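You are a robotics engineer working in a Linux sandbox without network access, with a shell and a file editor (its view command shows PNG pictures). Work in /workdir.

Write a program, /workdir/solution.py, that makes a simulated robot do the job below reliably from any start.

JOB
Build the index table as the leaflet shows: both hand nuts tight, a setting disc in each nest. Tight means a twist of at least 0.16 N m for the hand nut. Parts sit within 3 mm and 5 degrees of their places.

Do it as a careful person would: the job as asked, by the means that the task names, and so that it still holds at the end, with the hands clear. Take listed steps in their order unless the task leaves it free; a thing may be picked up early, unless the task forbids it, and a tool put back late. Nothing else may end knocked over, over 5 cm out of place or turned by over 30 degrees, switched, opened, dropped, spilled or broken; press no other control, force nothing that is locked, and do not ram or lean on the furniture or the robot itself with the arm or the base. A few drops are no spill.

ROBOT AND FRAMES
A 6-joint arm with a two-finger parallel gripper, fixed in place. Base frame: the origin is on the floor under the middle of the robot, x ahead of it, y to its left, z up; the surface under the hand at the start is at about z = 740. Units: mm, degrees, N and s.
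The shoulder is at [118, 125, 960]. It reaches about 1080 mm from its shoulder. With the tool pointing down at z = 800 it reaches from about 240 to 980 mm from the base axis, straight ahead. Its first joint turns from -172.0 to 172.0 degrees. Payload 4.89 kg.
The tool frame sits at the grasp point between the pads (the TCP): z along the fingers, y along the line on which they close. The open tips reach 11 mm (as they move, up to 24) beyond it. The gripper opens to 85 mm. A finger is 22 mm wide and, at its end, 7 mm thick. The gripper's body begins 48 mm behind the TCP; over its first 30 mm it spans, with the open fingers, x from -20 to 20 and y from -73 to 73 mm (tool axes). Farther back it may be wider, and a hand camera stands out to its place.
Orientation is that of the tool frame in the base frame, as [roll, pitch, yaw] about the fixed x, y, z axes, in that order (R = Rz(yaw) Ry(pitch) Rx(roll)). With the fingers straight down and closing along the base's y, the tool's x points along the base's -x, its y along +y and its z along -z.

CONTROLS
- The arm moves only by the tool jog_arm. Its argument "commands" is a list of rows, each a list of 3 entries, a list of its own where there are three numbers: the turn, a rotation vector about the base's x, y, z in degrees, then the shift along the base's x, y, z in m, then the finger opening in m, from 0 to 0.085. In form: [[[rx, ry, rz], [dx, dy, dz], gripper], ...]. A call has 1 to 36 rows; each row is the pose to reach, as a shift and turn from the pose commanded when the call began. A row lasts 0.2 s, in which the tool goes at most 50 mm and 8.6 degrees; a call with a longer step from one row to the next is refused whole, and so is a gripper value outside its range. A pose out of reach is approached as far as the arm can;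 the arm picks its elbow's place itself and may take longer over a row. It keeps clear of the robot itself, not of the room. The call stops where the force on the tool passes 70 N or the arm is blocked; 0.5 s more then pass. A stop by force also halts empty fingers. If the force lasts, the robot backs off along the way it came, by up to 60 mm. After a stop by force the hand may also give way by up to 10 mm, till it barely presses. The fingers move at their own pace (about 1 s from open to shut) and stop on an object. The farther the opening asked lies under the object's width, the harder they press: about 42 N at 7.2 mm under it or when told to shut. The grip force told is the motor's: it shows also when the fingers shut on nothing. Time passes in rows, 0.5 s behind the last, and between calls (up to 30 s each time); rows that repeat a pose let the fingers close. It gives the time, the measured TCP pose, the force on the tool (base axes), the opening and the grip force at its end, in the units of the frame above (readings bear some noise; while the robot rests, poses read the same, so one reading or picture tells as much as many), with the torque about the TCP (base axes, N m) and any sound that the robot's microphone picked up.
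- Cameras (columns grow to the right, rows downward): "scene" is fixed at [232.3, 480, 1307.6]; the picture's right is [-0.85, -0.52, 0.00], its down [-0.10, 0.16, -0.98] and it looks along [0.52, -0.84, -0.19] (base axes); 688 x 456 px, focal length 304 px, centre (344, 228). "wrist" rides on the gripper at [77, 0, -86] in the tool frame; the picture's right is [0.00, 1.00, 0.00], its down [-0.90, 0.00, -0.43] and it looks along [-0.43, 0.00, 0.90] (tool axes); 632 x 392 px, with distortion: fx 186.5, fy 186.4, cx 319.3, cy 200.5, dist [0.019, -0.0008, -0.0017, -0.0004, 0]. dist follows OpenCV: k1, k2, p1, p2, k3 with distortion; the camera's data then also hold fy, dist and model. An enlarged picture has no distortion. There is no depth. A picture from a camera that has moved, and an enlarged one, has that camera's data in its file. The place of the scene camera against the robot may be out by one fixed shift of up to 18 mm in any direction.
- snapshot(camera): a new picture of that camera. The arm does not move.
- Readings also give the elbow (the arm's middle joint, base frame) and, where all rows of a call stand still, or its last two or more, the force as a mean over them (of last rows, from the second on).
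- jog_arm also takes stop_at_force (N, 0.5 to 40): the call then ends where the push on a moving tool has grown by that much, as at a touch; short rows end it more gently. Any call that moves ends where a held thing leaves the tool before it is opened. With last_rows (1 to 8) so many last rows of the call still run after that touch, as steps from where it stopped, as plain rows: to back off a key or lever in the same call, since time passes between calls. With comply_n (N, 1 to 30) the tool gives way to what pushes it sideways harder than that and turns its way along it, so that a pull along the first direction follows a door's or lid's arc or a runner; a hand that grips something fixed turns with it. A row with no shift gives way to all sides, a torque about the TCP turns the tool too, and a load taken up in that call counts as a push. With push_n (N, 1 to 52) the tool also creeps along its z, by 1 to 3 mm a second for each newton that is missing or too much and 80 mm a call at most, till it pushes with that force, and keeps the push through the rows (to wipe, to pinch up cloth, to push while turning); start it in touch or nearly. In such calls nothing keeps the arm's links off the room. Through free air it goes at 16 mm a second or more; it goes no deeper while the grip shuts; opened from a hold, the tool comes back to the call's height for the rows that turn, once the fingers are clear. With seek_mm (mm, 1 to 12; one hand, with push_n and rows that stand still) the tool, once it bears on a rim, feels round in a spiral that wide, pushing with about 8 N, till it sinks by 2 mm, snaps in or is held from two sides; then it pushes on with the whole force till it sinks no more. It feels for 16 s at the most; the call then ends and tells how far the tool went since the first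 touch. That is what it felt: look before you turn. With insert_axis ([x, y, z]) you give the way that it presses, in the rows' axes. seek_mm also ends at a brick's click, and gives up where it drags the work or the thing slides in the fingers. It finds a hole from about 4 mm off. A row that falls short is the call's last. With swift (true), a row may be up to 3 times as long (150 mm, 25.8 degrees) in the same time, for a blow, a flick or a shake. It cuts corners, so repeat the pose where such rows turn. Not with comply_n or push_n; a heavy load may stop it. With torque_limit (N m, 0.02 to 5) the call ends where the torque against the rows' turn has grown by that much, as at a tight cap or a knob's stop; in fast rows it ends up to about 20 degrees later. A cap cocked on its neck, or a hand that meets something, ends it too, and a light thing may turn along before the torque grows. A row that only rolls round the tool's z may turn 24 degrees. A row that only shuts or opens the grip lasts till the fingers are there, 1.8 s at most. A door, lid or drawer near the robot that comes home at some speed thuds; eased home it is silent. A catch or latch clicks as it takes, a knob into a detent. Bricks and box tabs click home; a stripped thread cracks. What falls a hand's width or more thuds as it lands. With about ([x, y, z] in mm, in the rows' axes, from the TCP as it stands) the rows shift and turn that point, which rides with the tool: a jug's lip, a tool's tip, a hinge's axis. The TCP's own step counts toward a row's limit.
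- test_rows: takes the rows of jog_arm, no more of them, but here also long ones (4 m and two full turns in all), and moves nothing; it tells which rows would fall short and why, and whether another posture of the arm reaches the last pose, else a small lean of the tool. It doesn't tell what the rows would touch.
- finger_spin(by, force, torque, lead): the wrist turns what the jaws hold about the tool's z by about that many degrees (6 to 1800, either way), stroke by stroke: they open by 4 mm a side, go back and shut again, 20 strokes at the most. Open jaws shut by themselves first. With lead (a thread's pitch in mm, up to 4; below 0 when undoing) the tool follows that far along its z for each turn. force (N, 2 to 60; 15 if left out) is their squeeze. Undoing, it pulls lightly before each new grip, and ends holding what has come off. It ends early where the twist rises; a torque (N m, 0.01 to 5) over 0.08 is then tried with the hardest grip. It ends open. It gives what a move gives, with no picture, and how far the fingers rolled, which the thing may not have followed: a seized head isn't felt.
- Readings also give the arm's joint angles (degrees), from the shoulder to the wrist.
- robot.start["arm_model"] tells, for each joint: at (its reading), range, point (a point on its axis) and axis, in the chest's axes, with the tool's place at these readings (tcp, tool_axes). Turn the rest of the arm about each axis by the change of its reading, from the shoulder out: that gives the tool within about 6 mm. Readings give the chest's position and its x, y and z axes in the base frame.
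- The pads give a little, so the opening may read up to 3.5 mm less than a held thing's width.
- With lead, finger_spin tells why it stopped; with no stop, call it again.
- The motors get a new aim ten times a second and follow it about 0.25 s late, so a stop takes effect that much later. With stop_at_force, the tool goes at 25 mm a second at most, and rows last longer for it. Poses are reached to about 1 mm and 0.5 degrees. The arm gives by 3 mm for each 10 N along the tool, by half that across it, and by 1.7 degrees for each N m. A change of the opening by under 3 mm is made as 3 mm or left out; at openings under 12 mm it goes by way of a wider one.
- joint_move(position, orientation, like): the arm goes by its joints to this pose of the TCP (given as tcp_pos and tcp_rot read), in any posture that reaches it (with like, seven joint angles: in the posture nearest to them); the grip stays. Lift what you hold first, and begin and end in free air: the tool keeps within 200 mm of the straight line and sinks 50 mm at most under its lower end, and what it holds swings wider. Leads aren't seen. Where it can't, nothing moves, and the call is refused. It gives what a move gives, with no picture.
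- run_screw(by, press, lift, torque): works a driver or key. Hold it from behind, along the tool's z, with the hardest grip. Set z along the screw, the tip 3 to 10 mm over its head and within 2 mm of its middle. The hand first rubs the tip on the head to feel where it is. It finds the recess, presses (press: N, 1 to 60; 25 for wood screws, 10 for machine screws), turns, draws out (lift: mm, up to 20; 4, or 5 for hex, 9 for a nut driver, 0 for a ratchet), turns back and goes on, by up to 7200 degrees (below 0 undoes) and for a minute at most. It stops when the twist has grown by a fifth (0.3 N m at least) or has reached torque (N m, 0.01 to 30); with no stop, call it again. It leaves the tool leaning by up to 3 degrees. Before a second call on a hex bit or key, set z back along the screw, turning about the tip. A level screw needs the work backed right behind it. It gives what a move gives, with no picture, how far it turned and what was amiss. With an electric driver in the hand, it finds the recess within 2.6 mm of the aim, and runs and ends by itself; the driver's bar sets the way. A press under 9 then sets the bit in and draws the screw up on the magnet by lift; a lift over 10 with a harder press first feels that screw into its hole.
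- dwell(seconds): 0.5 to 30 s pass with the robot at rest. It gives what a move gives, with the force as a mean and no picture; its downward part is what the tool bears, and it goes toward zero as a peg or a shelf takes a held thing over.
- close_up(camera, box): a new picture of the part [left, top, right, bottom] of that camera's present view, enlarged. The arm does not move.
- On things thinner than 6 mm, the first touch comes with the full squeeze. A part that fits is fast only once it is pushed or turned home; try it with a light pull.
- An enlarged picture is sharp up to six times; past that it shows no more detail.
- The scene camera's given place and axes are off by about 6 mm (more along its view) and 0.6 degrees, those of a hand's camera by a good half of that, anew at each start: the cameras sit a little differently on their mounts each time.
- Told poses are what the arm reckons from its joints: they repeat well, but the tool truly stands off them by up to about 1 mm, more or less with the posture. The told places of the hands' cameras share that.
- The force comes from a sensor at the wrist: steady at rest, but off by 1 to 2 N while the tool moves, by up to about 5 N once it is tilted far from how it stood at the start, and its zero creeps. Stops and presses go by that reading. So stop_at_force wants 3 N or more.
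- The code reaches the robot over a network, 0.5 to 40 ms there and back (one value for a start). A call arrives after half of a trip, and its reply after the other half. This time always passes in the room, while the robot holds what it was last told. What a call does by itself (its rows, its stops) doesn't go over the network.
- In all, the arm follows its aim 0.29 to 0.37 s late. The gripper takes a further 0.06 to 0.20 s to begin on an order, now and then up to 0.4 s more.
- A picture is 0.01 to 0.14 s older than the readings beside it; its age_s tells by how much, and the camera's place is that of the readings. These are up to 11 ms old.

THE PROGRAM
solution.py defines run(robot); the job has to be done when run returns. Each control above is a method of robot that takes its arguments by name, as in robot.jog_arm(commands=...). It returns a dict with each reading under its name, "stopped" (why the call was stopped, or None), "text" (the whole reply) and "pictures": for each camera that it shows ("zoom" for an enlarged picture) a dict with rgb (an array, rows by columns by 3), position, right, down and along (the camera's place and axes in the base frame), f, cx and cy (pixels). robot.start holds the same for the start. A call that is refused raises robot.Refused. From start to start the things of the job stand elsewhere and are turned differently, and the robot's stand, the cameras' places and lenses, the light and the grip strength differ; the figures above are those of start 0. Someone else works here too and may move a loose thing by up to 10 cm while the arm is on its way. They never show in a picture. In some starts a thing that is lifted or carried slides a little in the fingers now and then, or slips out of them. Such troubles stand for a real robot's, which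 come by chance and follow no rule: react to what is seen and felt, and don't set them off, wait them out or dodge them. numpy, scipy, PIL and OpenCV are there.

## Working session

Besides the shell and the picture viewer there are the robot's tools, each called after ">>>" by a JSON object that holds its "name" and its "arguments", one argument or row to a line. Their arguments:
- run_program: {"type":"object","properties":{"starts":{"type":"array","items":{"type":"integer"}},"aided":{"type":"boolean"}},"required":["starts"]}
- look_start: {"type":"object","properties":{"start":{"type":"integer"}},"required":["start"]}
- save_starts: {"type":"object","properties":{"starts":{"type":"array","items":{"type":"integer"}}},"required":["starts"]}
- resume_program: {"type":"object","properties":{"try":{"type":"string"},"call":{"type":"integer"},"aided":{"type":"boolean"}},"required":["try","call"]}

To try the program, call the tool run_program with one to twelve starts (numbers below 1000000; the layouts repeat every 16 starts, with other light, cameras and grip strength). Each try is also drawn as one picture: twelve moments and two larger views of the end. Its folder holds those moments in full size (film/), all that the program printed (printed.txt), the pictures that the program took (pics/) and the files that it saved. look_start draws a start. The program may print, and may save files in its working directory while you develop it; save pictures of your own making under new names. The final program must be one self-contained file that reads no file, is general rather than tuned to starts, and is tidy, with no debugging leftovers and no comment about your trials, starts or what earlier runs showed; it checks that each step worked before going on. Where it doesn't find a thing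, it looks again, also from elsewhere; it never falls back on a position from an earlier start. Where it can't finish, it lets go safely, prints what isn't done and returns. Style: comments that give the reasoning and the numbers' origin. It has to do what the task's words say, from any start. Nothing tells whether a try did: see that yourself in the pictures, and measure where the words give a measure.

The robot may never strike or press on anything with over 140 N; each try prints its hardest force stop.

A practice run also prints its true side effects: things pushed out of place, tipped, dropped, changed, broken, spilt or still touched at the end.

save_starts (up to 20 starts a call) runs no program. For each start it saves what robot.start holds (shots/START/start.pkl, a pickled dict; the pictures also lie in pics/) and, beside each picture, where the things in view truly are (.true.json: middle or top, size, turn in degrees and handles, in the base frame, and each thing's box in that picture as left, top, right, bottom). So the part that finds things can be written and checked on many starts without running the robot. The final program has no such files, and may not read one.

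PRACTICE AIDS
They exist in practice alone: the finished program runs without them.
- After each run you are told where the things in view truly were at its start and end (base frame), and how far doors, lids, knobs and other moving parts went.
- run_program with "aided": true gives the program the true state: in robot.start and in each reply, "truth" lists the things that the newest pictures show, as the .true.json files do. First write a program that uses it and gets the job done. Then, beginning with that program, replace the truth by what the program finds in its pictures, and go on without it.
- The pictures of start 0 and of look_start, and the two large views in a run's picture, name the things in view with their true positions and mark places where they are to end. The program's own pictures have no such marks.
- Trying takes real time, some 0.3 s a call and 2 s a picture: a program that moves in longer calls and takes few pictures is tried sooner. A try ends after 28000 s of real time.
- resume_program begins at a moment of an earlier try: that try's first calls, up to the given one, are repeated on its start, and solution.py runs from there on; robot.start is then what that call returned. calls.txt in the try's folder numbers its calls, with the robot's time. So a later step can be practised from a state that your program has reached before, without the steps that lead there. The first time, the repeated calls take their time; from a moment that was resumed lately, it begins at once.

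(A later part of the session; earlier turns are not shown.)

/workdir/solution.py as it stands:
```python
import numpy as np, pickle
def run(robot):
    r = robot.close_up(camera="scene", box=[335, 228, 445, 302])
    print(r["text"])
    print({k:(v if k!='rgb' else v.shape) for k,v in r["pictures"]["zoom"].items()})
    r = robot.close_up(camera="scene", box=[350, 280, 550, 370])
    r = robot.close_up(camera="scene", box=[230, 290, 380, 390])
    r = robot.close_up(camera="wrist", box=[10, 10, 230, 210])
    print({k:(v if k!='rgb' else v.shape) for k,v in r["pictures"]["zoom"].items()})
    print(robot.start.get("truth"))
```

>>> {"name": "run_program", "arguments": {
  "starts": [0],
  "aided": true
}}

```text
start 0: the program ran to its end; ended at 0 s after 4 calls; force stops 0; side effects: none; picture: runs/002_start0/film.png
truly, at the start (base frame, mm): bed plate middle [569.0, -499.0, 788.0], turned -135.0 degrees; short bush middle [418.0, -468.0, 745.0], turned -4.0 degrees; tall bush middle [525.0, -370.0, 748.0], turned 145.0 degrees; driver wheel middle [278.0, -668.0, 759.0], turned -130.0 degrees; star wheel middle [420.0, -814.0, 755.0], turned -38.0 degrees; toothed pulley middle [619.0, -663.0, 750.0], turned -164.0 degrees; dial plate middle [714.0, -206.0, 753.0], turned -17.0 degrees; disc nest middle [924.0, -320.0, 748.0], turned -65.0 degrees; setting disc middle [179.0, -769.0, 746.0], turned 38.0 degrees; disc nest middle [909.0, -84.0, 748.0], turned -22.0 degrees; setting disc middle [461.0, -954.0, 746.0], turned 161.0 degrees; disc nest middle [949.0, -184.0, 748.0], turned -151.0 degrees; setting disc middle [205.0, -879.0, 746.0], turned -129.0 degrees; disc nest middle [937.0, -499.0, 748.0], turned -10.0 degrees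; setting disc middle [361.0, -943.0, 746.0], turned 30.0 degrees; hand nut middle [459.0, -420.0, 750.0], turned 65.0 degrees
truly, at the end (base frame, mm): bed plate middle [569.0, -499.0, 788.0], turned -135.0 degrees; short bush middle [418.0, -468.0, 745.0], turned -4.0 degrees; tall bush middle [525.0, -370.0, 748.0], turned 145.0 degrees; driver wheel middle [278.0, -668.0, 759.0], turned -130.0 degrees; star wheel middle [420.0, -814.0, 755.0], turned -38.0 degrees; toothed pulley middle [619.0, -663.0, 750.0], turned -164.0 degrees; dial plate middle [714.0, -206.0, 753.0], turned -17.0 degrees; disc nest middle [924.0, -320.0, 748.0], turned -65.0 degrees; setting disc middle [179.0, -769.0, 746.0], turned 38.0 degrees; disc nest middle [909.0, -84.0, 748.0], turned -22.0 degrees; setting disc middle [461.0, -954.0, 746.0], turned 161.0 degrees; disc nest middle [949.0, -184.0, 748.0], turned -151.0 degrees; setting disc middle [205.0, -879.0, 746.0], turned -129.0 degrees; disc nest middle [937.0, -499.0, 748.0], turned -10.0 degrees; setting disc middle [361.0, -943.0, 746.0], turned 30.0 degrees; hand nut middle [459.0, -420.0, 750.0], turned 65.0 degrees
1, 1168.2]), 'right': array([-8.e-04,  1.e+00,  9.e-04]), 'down': array([9.024e-01, 3.000e-04, 4.309e-01]), 'along': array([ 0.4309,  0.0011, -0.9024]), 'f': 371.9, 'cx': 637.4, 'cy': 369.7, 'age_s': 0.047, 'rgb': (389, 632, 3)}
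[{'name': 'bed plate', 'centre': [569.0, -499.0, 788.0], 'size': [300.0, 150.0, 97.0], 'yaw': -135.0, 'tilt': 0, 'foot_top_z': [740.0, 837.0]}, {'name': 'short bush', 'centre': [418.0, -468.0, 745.0], 'size': [26.0, 25.0, 10.0], 'yaw': -4.0, 'tilt': 0, 'foot_top_z': [740.0, 750.0]}, {'name': 'tall bush', 'centre': [525.0, -370.0, 748.0], 'size': [26.0, 25.0, 16.0], 'yaw': 145.0, 'tilt': 0, 'foot_top_z': [740.0, 756.0]}, {'name': 'driver wheel', 'centre': [278.0, -668.0, 759.0], 'size': [144.0, 122.0, 39.0], 'yaw': -130.0, 'tilt': 0, 'foot_top_z': [740.0, 779.0]}, {'name': 'star wheel', 'centre': [420.0, -814.0, 755.0], 'size': [121.0, 121.0, 31.0], 'yaw': -38.0, 'tilt': 0, 'foot_top_z': [740.0, 771.0]}, {'name': 'toothed pulley', 'centre': [619.0, -663.0, 750.0], 'size': [40.0, 40.0, 20.0], 'yaw': -164.0, 'tilt': 0, 'foot_top_z': [740.0, 760.0]}, {'name': 'dial plate', 'centre': [714.0, -206.0, 753.0], 'size': [164.0, 164.0, 26.0], 'yaw': -17.0, 'tilt': 0, 'foot_top_z': [740.0, 766.0]}, {'name': 'disc nest', 'centre': [924.0, -320.0, 748.0], 'size': [57.0, 57.0, 16.0], 'yaw': -65.0, 'tilt': 0, 'foot_top_z': [740.0, 756.0]}, {'name': 'setting disc', 'centre': [179.0, -769.0, 746.0], 'size': [50.0, 50.0, 12.0], 'yaw': 38.0, 'tilt': 0, 'foot_top_z': [740.0, 752.0]}, {'name': 'disc nest', 'centre': [909.0, -84.0, 748.0], 'size': [57.0, 57.0, 16.0], 'yaw': -22.0, 'tilt': 0, 'foot_top_z': [740.0, 756.0]}, {'name': 'setting disc', 'centre': [461.0, -954.0, 746.0], 'size': [50.0, 50.0, 12.0], 'yaw': 161.0, 'tilt': 0, 'foot_top_z': [740.0, 752.0]}, {'name': 'disc nest', 'centre': [949.0, -184.0, 748.0], 'size': [57.0, 57.0, 16.0], 'yaw': -151.0, 'tilt': 0, 'foot_top_z': [740.0, 756.0]}, {'name': 'setting disc', 'centre': [205.0, -879.0, 746.0], 'size': [50.0, 50.0, 12.0], 'yaw':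 -129.0, 'tilt': 0, 'foot_top_z': [740.0, 752.0]}, {'name': 'disc nest', 'centre': [937.0, -499.0, 748.0], 'size': [57.0, 57.0, 16.0], 'yaw': -10.0, 'tilt': 0, 'foot_top_z': [740.0, 756.0]}, {'name': 'setting disc', 'centre': [361.0, -943.0, 746.0], 'size': [50.0, 50.0, 12.0], 'yaw': 30.0, 'tilt': 0, 'foot_top_z': [740.0, 752.0]}, {'name': 'hand nut', 'centre': [459.0, -420.0, 750.0], 'size': [33.0, 33.0, 21.0], 'yaw': 65.0, 'tilt': 0, 'foot_top_z': [740.0, 761.0]}]
```

```bash
cd /workdir && ls -R runs | head -50; cat runs/002_start0/printed.txt | cut -c1-600; cat runs/002_start0/calls.txt
```

```text
runs:
002_start0

runs/002_start0:
calls.txt
film
film.png
pics
printed.txt
solution.py

runs/002_start0/film:
00_0s.png
01_0s.png
02_0s.png
03_0s.png
04_0s.png
05_0s.png
06_0s.png
07_0s.png
08_0s.png
09_0s.png
10_0s.png
11_0s.png

runs/002_start0/pics:
000_scene.json
000_scene.png
000_wrist.json
000_wrist.png
001_zoom.json
001_zoom.png
002_zoom.json
002_zoom.png
003_zoom.json
003_zoom.png
004_zoom.json
004_zoom.png
6.16 times; it has an f, cx and cy of its own
{'position': array([ 232.3,  480. , 1307.6]), 'right': array([-0.8512, -0.5248,  0.    ]), 'down': array([-0.0971,  0.1575, -0.9827]), 'along': array([ 0.5158, -0.8365, -0.1851]), 'f': 1870.6, 'cx': 60.5, 'cy': 0.0, 'age_s': 0.027, 'rgb': (456, 688, 3)}
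{'position': array([ 531.9, -104.1, 1168.2]), 'right': array([-8.e-04,  1.e+00,  9.e-04]), 'down': array([9.024e-01, 3.000e-04, 4.309e-01]), 'along': array([ 0.4309,  0.0011, -0.9024]), 'f': 371.9, 'cx': 637.4, 'cy': 369.7, 'age_s': 0.047, 'rgb': (389, 632, 3)}
[{'name': 'bed plate', 'centre': [569.0, -499.0, 788.0], 'size': [300.0, 150.0, 97.0], 'yaw': -135.0, 'tilt': 0, 'foot_top_z': [740.0, 837.0]}, {'name': 'short bush', 'centre': [418.0, -468.0, 745.0], 'size': [26.0, 25.0, 10.0], 'yaw': -4.0, 'tilt': 0, 'foot_top_z': [740.0, 750.0]}, {'name': 'tall bush', 'centre': [525.0, -370.0, 748.0], 'size': [26.0, 25.0, 16.0], 'yaw': 145.0, 'tilt': 0, 'foot_top_z': [740.0, 756.0]}, {'name': 'driver wheel', 'centre': [278.0, -668.0, 759.0], 'size': [144.0, 122.0, 39.0], 'yaw': -130.0, 'tilt': 0, 'foot_top_z': [740.0, 779.0]}, {'name': 'star wheel', 'centre
1 0.0 s close_up
2 0.1 s close_up
3 0.1 s close_up
4 0.1 s close_up
```

View /workdir/runs/002_start0/pics/001_zoom.png

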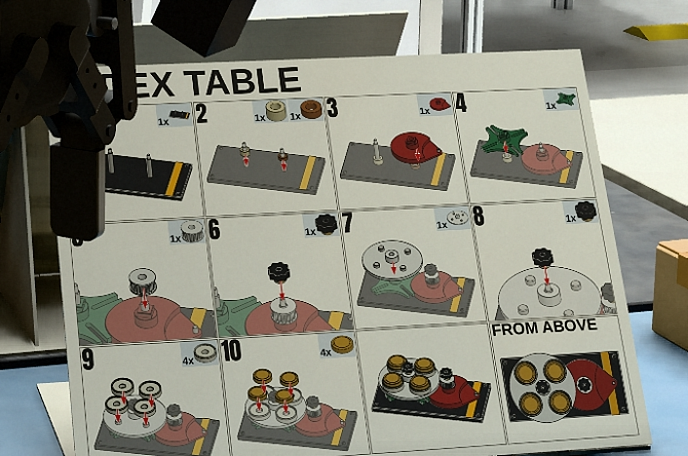

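View /workdir/runs/002_start0/film.png

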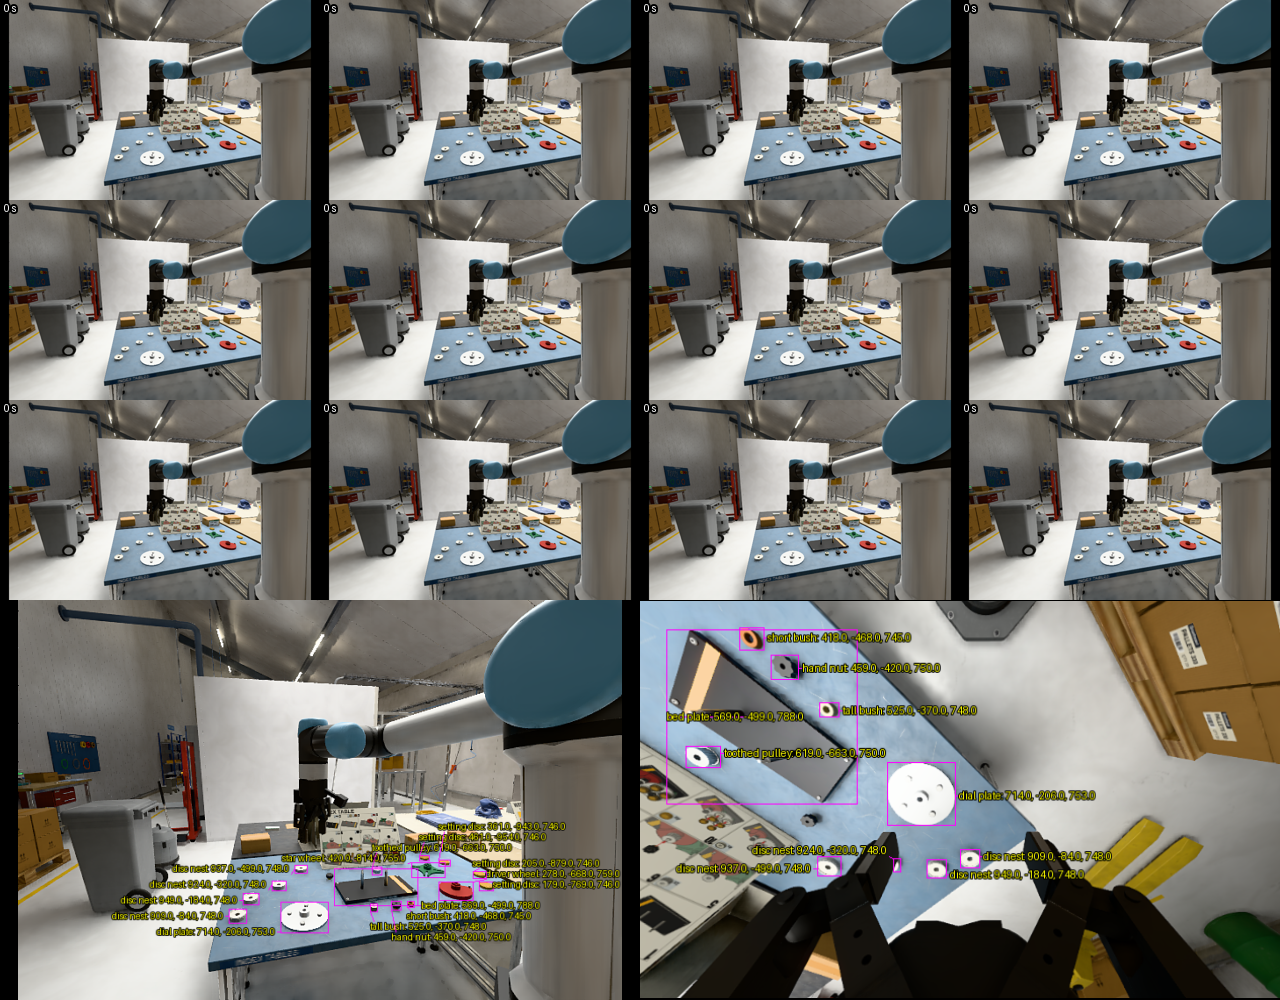

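View /workdir/runs/002_start0/pics/002_zoom.png

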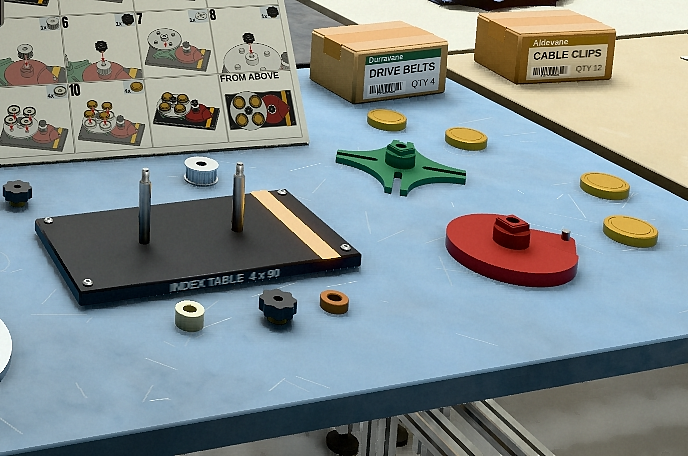

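```bash
cd /workdir && python3 - <<'EOF'
import pickle, numpy as np
from PIL import Image, ImageDraw
for cam in ['scene','wrist']:
  for k in range(2):
    ims=[]
    for s in range(k*8,k*8+8):
        p=pickle.load(open(f'shots/{s}/start.pkl','rb'))
        im=Image.fromarray(p['pictures'][cam]['rgb']); ImageDraw.Draw(im).text((5,5),str(s),fill=(255,0,255))
        ims.append(im)
    w,h=ims[0].size
    M=Image.new('RGB',(w*2,h*4))
    for i,im in enumerate(ims): M.paste(im,((i%2)*w,(i//2)*h))
    M.save(f'pics/all_{cam}_{k}.png')
EOF
```

```text
(no output)
```

View /workdir/pics/all_scene_0.png

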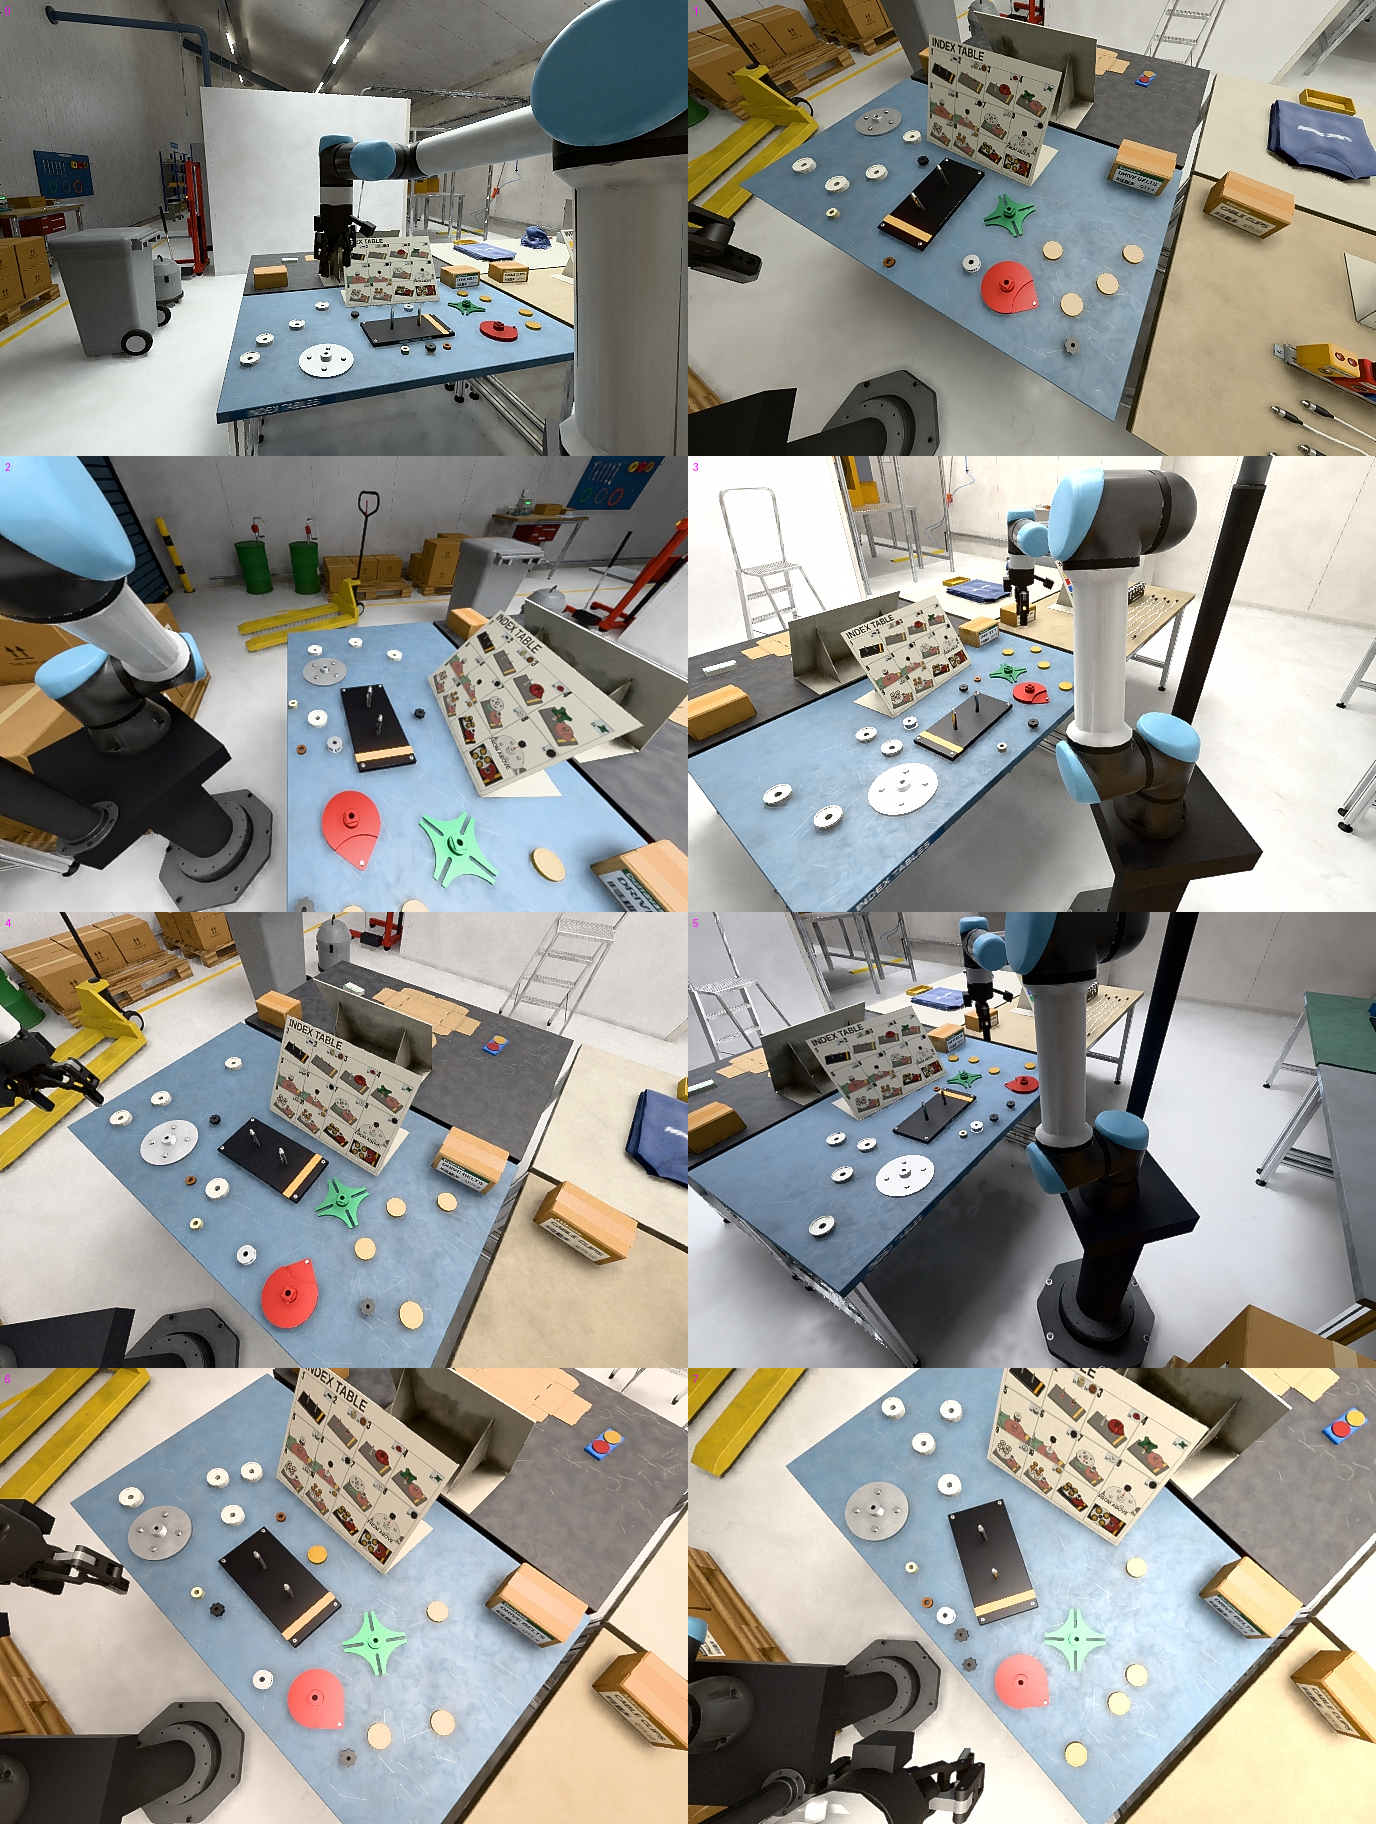

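View /workdir/pics/all_wrist_0.png

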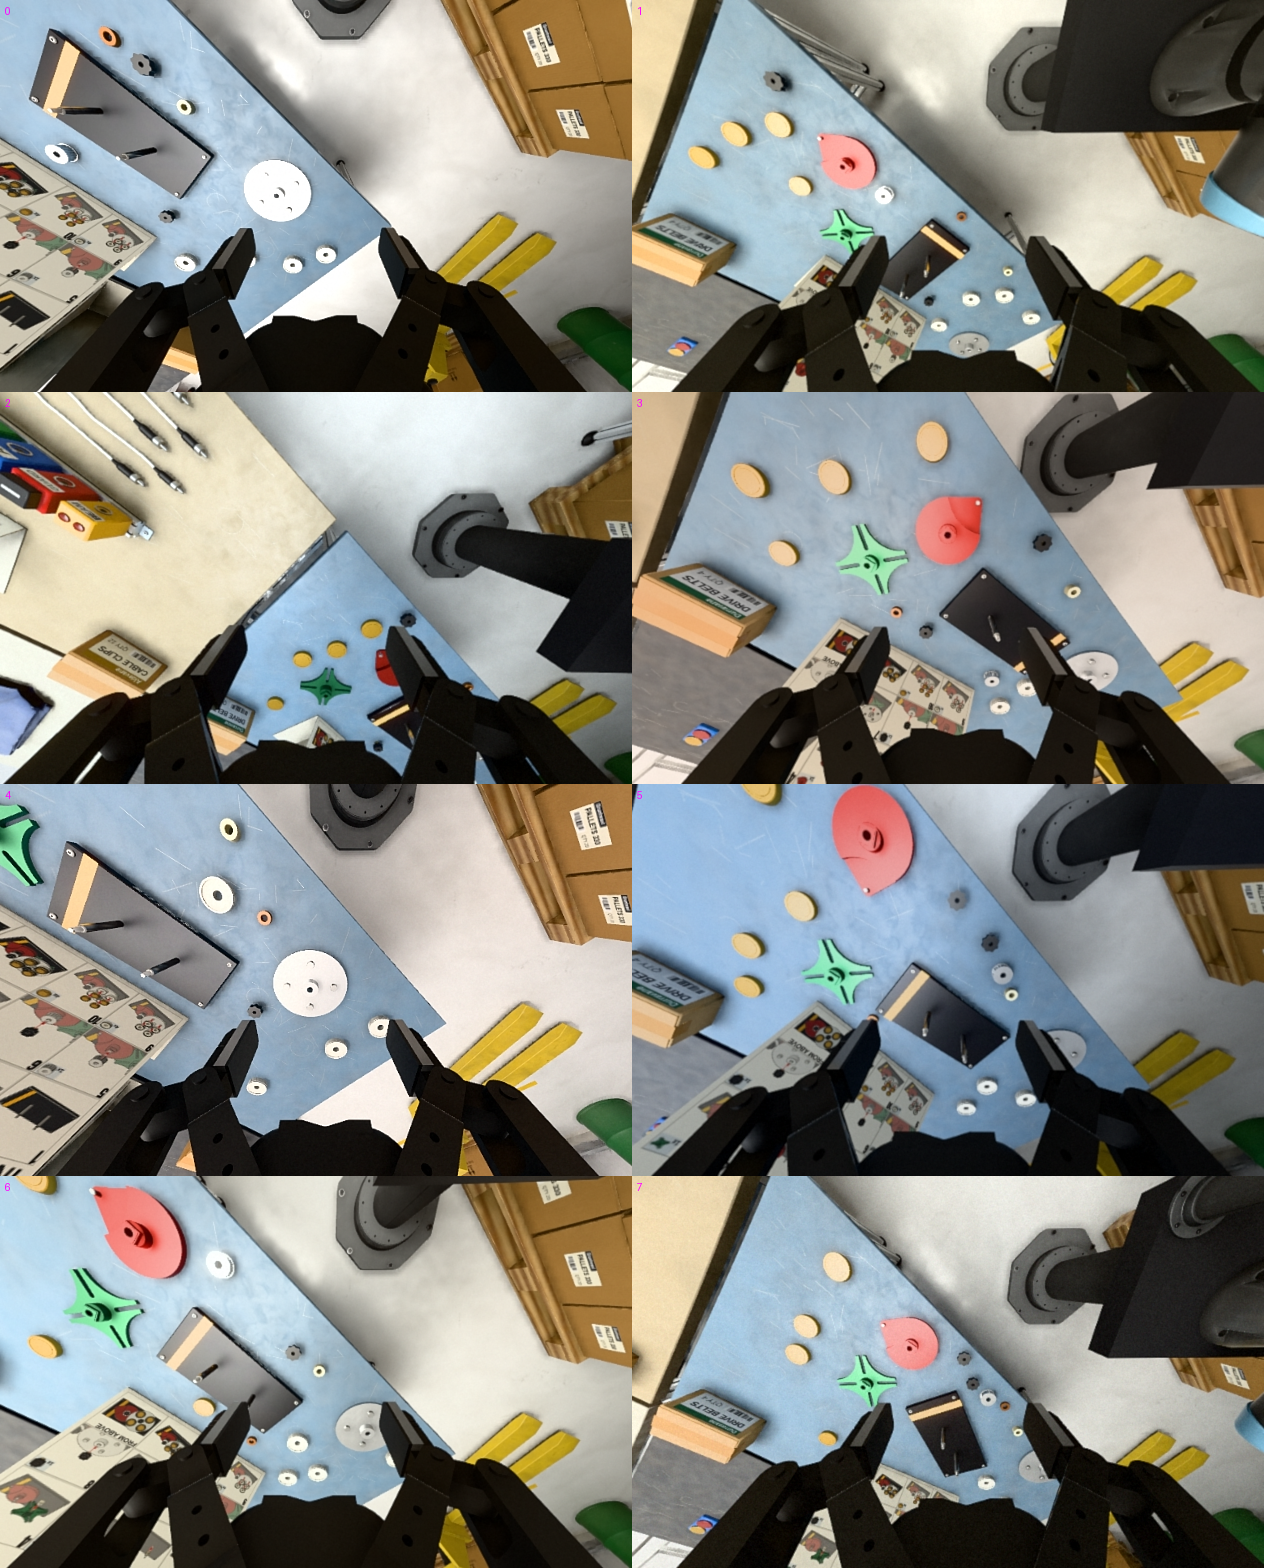

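View /workdir/pics/all_wrist_1.png

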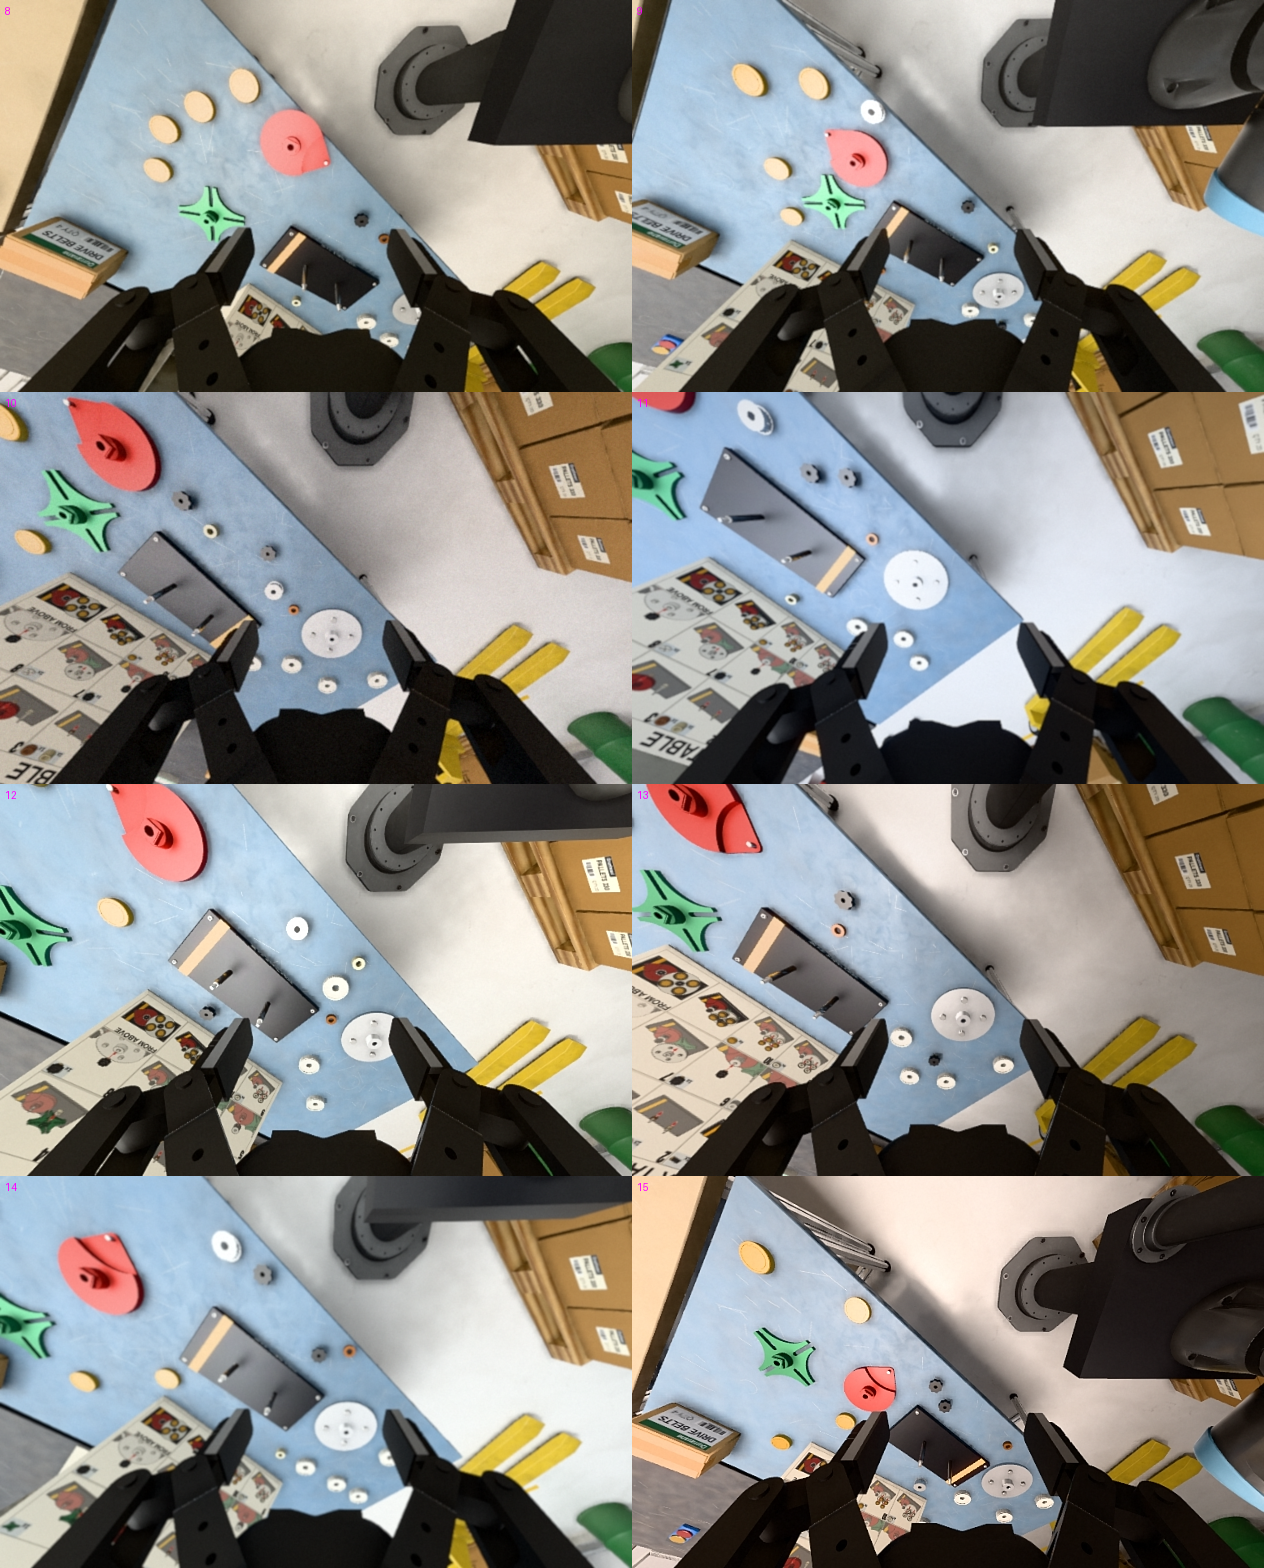

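```bash
mkdir -p /workdir/dev && cd /workdir && cat > dev/cam.py <<'EOF'
import numpy as np, cv2, json, pickle
from PIL import Image
class Cam:
    def __init__(s,p):
        s.rgb=p.get('rgb'); s.pos=np.array(p['position'],float)
        R=np.array([p['right'],p['down'],p['along']],float)
        u,_,vt=np.linalg.svd(R); s.R=u@vt
        s.K=np.array([[p['f'],0,p['cx']],[0,p.get('fy',p['f']),p['cy']],[0,0,1]],float)
        s.dist=np.array(p.get('dist',np.zeros(5)),float)
    def project(s,P):
        P=np.asarray(P,float); sh=P.shape[:-1]
        c=(P.reshape(-1,3)-s.pos)@s.R.T
        x=c[:,0]/c[:,2]; y=c[:,1]/c[:,2]; r2=x*x+y*y
        k1,k2,p1,p2,k3=s.dist
        d=1+k1*r2+k2*r2*r2+k3*r2**3
        xd=x*d+2*p1*x*y+p2*(r2+2*x*x); yd=y*d+p1*(r2+2*y*y)+2*p2*x*y
        return np.stack([s.K[0,0]*xd+s.K[0,2],s.K[1,1]*yd+s.K[1,2]],-1).reshape(sh+(2,))
    def ray(s,uv):
        uv=np.asarray(uv,float).reshape(-1,1,2)
        n=cv2.undistortPoints(uv,s.K,s.dist).reshape(-1,2)
        return np.c_[n,np.ones(len(n))]@s.R
    def on_z(s,uv,z):
        d=s.ray(uv); return s.pos+d*((z-s.pos[2])/d[:,2])[:,None]
def load(path):
    p=json.load(open(path+'.json')); p['rgb']=np.array(Image.open(path+'.png').convert('RGB')); return Cam(p)
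def triang(cams,uvs):
    A=np.zeros((3,3));b=np.zeros(3)
    for c,uv in zip(cams,uvs):
        d=c.ray(uv)[0]; d/=np.linalg.norm(d); M=np.eye(3)-np.outer(d,d); A+=M; b+=M@c.pos
    return np.linalg.solve(A,b)
def ortho(c,ctr,half,res,z):
    n=int(2*half/res); g=(np.arange(n)-n/2+.5)*res
    X,Y=np.meshgrid(ctr[0]+g,ctr[1]-g)
    uv=c.project(np.stack([X,Y,np.full_like(X,z)],-1)).astype(np.float32)
    return cv2.remap(c.rgb,uv[...,0],uv[...,1],cv2.INTER_LINEAR)
EOF
python3 - <<'EOF'
import sys; sys.path.insert(0,'/workdir/dev')
from cam import *
ims=[]
for s in range(16):
    p=pickle.load(open(f'/workdir/shots/{s}/start.pkl','rb'))
    c=Cam(p['pictures']['scene'])
    o=ortho(c,(500,-500),700,4,740)
    ims.append(o)
M=np.vstack([np.hstack(ims[i*4:i*4+4]) for i in range(4)])
Image.fromarray(M).save('/workdir/pics/ortho_scene.png')
p=pickle.load(open(f'/workdir/shots/0/start.pkl','rb'))
c=Cam(p['pictures']['wrist']); print(c.on_z([[157,242],[385,228],[210,0]],740))
c2=Cam(p['pictures']['scene']); print(c2.on_z([[347,304],[439,301],[217,411],[243,293]],740))
EOF
```

```text
[[ 866.55140981 -558.58501934  740.        ]
 [ 819.92965364   75.80902198  740.        ]
 [ 370.57019859 -284.36466692  740.        ]]
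[[ 868.33801443 -576.34577228  740.        ]
 [ 536.822916   -817.01953859  740.        ]
 [ 826.09764502   98.88106046  740.        ]
 [1349.16807406 -421.61151522  740.        ]]
```

View /workdir/pics/ortho_scene.png

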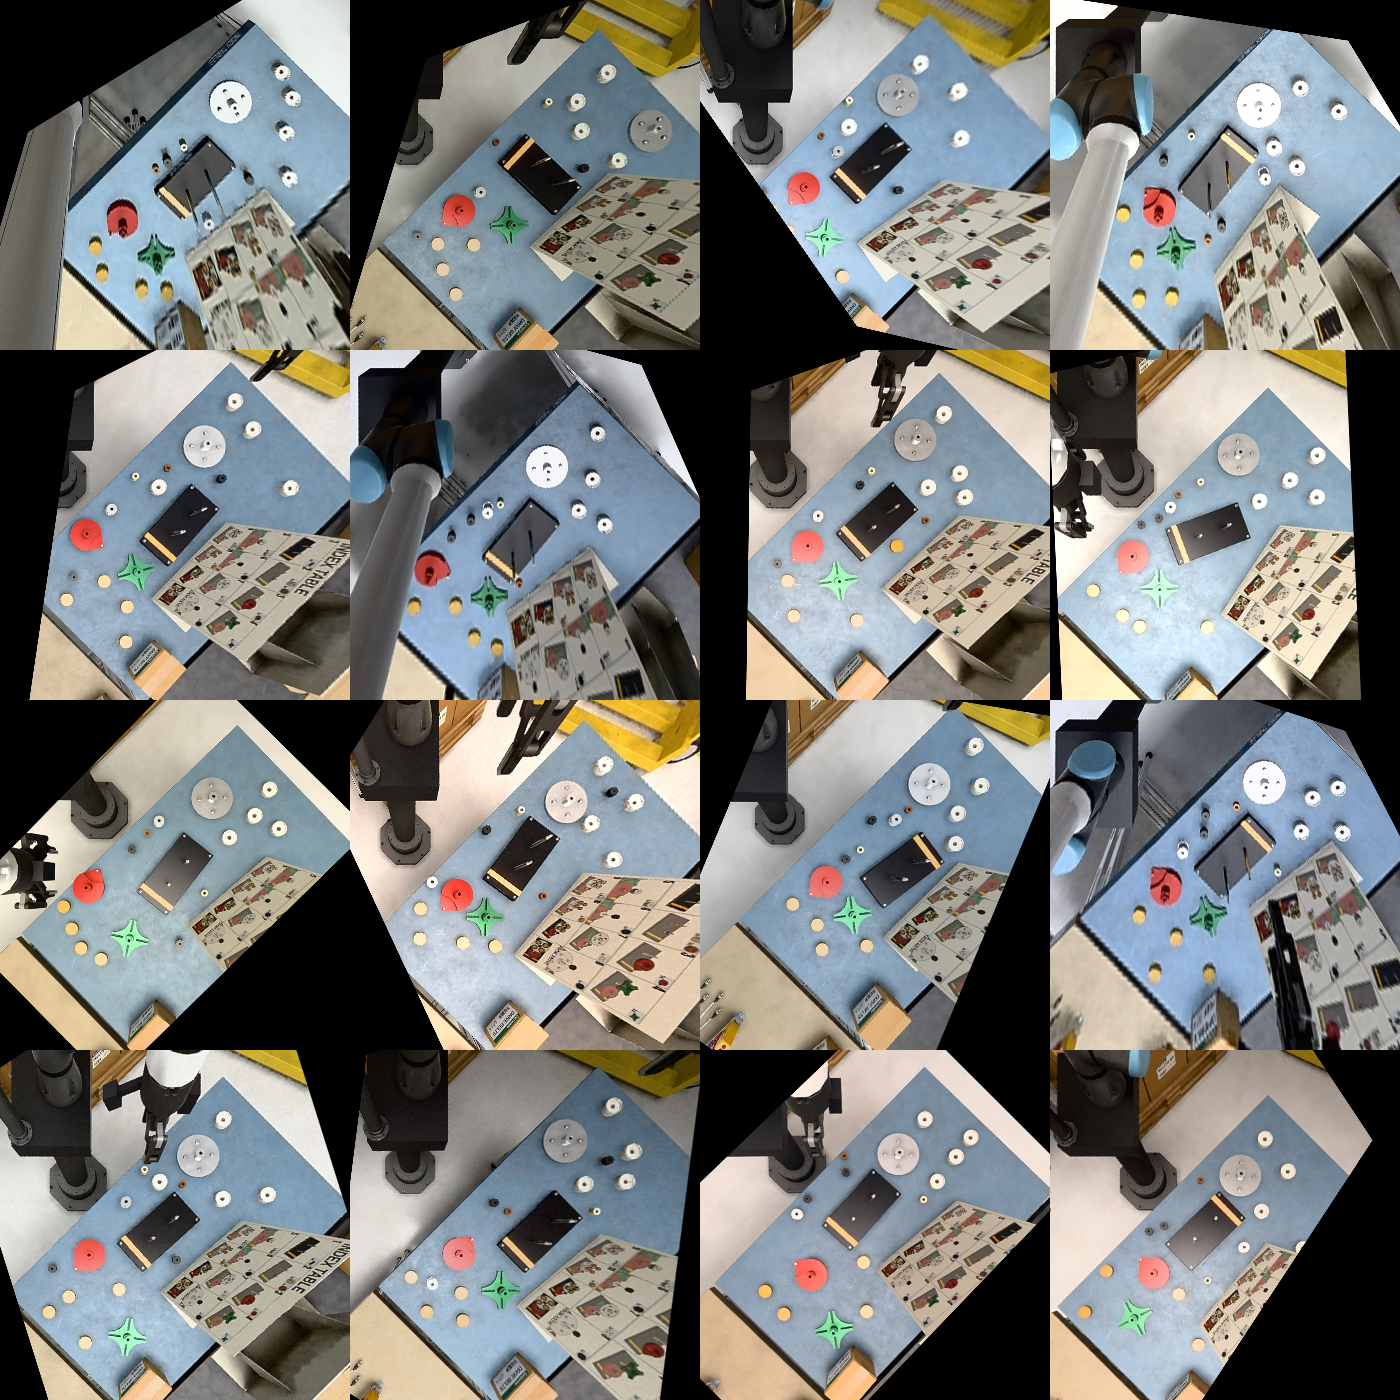

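```bash
cd /workdir && cat > dev/mv.py <<'EOF'
import numpy as np
from scipy.spatial.transform import Rotation as Rot
def Rof(r): return Rot.from_euler('xyz', r['tcp_rot'], degrees=True).as_matrix()
def down(yaw, tilt=0.0):
    a=np.radians(yaw); x=np.array([np.cos(a),np.sin(a),0]); z=np.array([0,0,-1.0]); y=np.cross(z,x)
    return np.c_[x,y,z]@Rot.from_euler('y',tilt,degrees=True).as_matrix()
class Arm:
    def __init__(s,robot):
        s.robot=robot; s.r=robot.start; s.grip=0.085
    @property
    def p(s): return np.array(s.r['tcp_pos'])
    @property
    def R(s): return Rof(s.r)
    def go(s,p,R=None,grip=None,step=40,hold=1,**kw):
        if grip is not None: s.grip=grip/1000
        R=s.R if R is None else R
        d=np.array(p,float)-s.p; rv=Rot.from_matrix(R@s.R.T).as_rotvec(degrees=True)
        n=int(max(1,np.ceil(np.linalg.norm(d)/step),np.ceil(np.linalg.norm(rv)/8)))
        rows=[[list(rv*i/n),list(d*i/n/1000),s.grip] for i in range(1,n+1)]
        rows+=[rows[-1]]*hold
        s.r=s.robot.jog_arm(commands=rows,**kw); return s.r
CAMP=np.array([77,0,-86.]); CAMA=np.array([-0.431,0,0.902])
def pose_for(target,dist,R):
    return np.array(target,float)-R@(CAMP+CAMA*dist)
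EOF
cat dev/mv.py > solution.py; cat >> solution.py <<'EOF'
def zoom(robot,pic,P,half=53):
    c=np.array([pic['right'],pic['down'],pic['along']])@(np.array(P)-pic['position'])
    u=c[0]/c[2]*pic['f']+pic['cx']; v=c[1]/c[2]*pic['f']+pic['cy']
    return robot.close_up(camera='wrist',box=[u-half,v-half*0.62,u+half,v+half*0.62])
def run(robot):
    a=Arm(robot)
    R=down(128,-40)
    print(R@CAMA)
    r=a.go([560,-480,1080],down(128)); print(r['text'], list(r['pictures']))
    R=down(128,-40)
    r=a.go([610,-560,1000],R); print(r['text'])
    r=robot.snapshot(camera='wrist')
    r=a.go([640,-600,900],down(128,-30)); print(r['text'])
    r=robot.snapshot(camera='wrist')
EOF
```

```text
(no output)
```

>>> {"name": "run_program", "arguments": {
  "starts": [0]
}}

```text
start 0: the program ran to its end; ended at 6 s after 5 calls; force stops 0; side effects: none; picture: runs/003_start0/film.png
truly, at the start (base frame, mm): bed plate middle [569.0, -499.0, 788.0], turned -135.0 degrees; short bush middle [418.0, -468.0, 745.0], turned -4.0 degrees; tall bush middle [525.0, -370.0, 748.0], turned 145.0 degrees; driver wheel middle [278.0, -668.0, 759.0], turned -130.0 degrees; star wheel middle [420.0, -814.0, 755.0], turned -38.0 degrees; toothed pulley middle [619.0, -663.0, 750.0], turned -164.0 degrees; dial plate middle [714.0, -206.0, 753.0], turned -17.0 degrees; disc nest middle [924.0, -320.0, 748.0], turned -65.0 degrees; setting disc middle [179.0, -769.0, 746.0], turned 38.0 degrees; disc nest middle [909.0, -84.0, 748.0], turned -22.0 degrees; setting disc middle [461.0, -954.0, 746.0], turned 161.0 degrees; disc nest middle [949.0, -184.0, 748.0], turned -151.0 degrees; setting disc middle [205.0, -879.0, 746.0], turned -129.0 degrees; disc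 nest middle [937.0, -499.0, 748.0], turned -10.0 degrees; setting disc middle [361.0, -943.0, 746.0], turned 30.0 degrees; hand nut middle [459.0, -420.0, 750.0], turned 65.0 degrees
truly, at the end (base frame, mm): bed plate middle [569.0, -499.0, 788.0], turned -135.0 degrees; short bush middle [418.0, -468.0, 745.0], turned -4.0 degrees; tall bush middle [525.0, -370.0, 748.0], turned 145.0 degrees; driver wheel middle [278.0, -668.0, 759.0], turned -130.0 degrees; star wheel middle [420.0, -814.0, 755.0], turned -38.0 degrees; toothed pulley middle [619.0, -663.0, 750.0], turned -164.0 degrees; dial plate middle [714.0, -206.0, 753.0], turned -17.0 degrees; disc nest middle [924.0, -320.0, 748.0], turned -65.0 degrees; disc nest middle [909.0, -84.0, 748.0], turned -22.0 degrees; setting disc middle [461.0, -954.0, 746.0], turned 161.0 degrees; disc nest middle [949.0, -184.0, 748.0], turned -151.0 degrees; disc nest middle [937.0, -499.0, 748.0], turned -10.0 degrees; setting disc middle [361.0, -943.0, 746.0], turned 30.0 degrees; hand nut middle [459.0, -420.0, 750.0], turned 65.0 degrees; hand nut middle [777.0, -494.0, 750.0], turned -157.0 degrees; leaflet middle [754.0, -765.0, 873.0], turned -139.0 degrees
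[ 0.56022706 -0.71705793 -0.41393063]
time_s: 2.9
tcp_pos: [559.7, -480.2, 1080.1]
tcp_rot: [179.9, -0.1, 128.2]
contact_force: [0.1, 0.2, 0.0]
wrist_torque: [-0.02, 0.02, 0.0]
gripper_width: 85.2
grasp_force: 0.1
joint angles: [-55.0, 26.4, 0.0, 66.4, 92.6, 89.9, -3.3]
elbow: [173.9, -151.1, 1340.9]
joints allow a turn about the tool's z of: [170.0, -170.0]
chest position: [-0.1, 0.1, 960.1]
chest axes: [[1.0, -0.0001, 0.0], [0.0001, 1.0, 0.0], [0.0, 0.0, 1.0]] []
time_s: 4.9
tcp_pos: [609.6, -559.5, 1000.0]
tcp_rot: [179.7, 40.1, 127.7]
contact_force: [-0.6, 1.1, -0.4]
wrist_torque: [-0.14, -0.13, -0.01]
gripper_width: 85.2
grasp_force: 0.1
joint angles: [-56.2, 29.2, 0.0, 93.2, 162.4, 87.1, -3.1]
elbow: [181.1, -169.0, 1331.1]
joints allow a turn about the tool's z of: [170.0, -170.0]
chest position: [-0.1, 0.1, 960.1]
chest axes: [[1.0, 0.0, 0.0], [0.0, 1.0, 0.0], [0.0, 0.0, 1.0]]
time_s: 6.4
tcp_pos: [640.3, -599.8, 899.9]
tcp_rot: [-179.8, 30.2, 128.0]
contact_force: [-0.4, 1.1, 0.2]
wrist_torque: [-0.13, -0.08, -0.01]
gripper_width: 85.2
grasp_force: 0.1
joint angles: [-55.7, 42.4, 0.0, 80.8, 153.4, 88.3, -3.2]
elbow: [228.1, -233.1, 1274.0]
joints allow a turn about the tool's z of: [170.0, -170.0]
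chest position: [-0.1, 0.1, 960.1]
chest axes: [[1.0, 0.0, 0.0], [0.0, 1.0, 0.0], [0.0, 0.0, 1.0]]
```

```bash
cd /workdir && ls runs/003_start0/pics; python3 -c "
from PIL import Image
import glob
f=sorted(glob.glob('runs/003_start0/pics/*.png'))[2:]
ims=[Image.open(x) for x in f]
M=Image.new('RGB',(632*2,392))
for i,im in enumerate(ims[:2]): M.paste(im,(632*i,0))
M.save('pics/t.png')"
```

```text
000_scene.json
000_scene.png
000_wrist.json
000_wrist.png
003_wrist.json
003_wrist.png
006_wrist.json
006_wrist.png
```

View /workdir/pics/t.png

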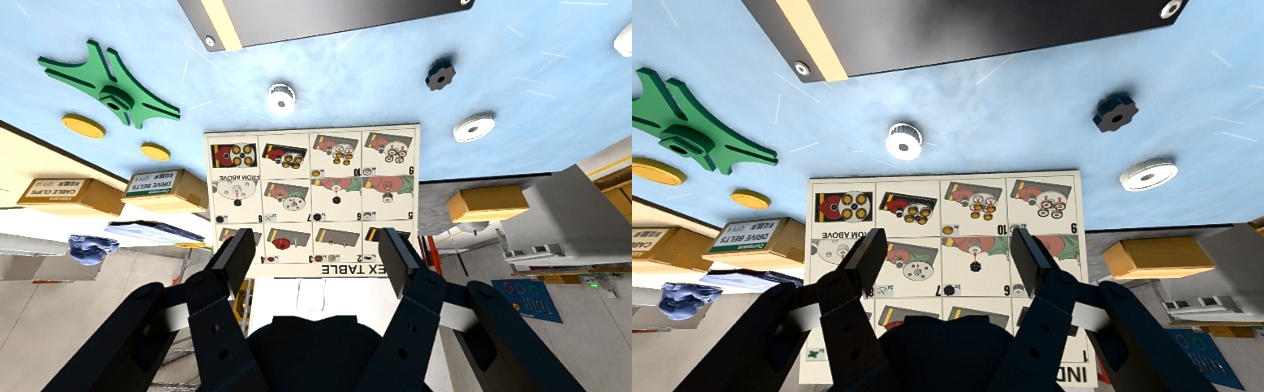

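```bash
cd /workdir && cat dev/mv.py > solution.py; cat >> solution.py <<'EOF'
def run(robot):
    a=Arm(robot)
    r=a.go([560,-480,1080],down(128))
    r=a.go([640,-630,1010],down(131,-55)); print(r['text'])
    r=robot.snapshot(camera='wrist')
    for j in range(4):
      for i in range(3):
        r=robot.close_up(camera='wrist',box=[165+i*100,20+j*58,165+i*100+112,20+j*58+70])
EOF
```

```text
(no output)
```

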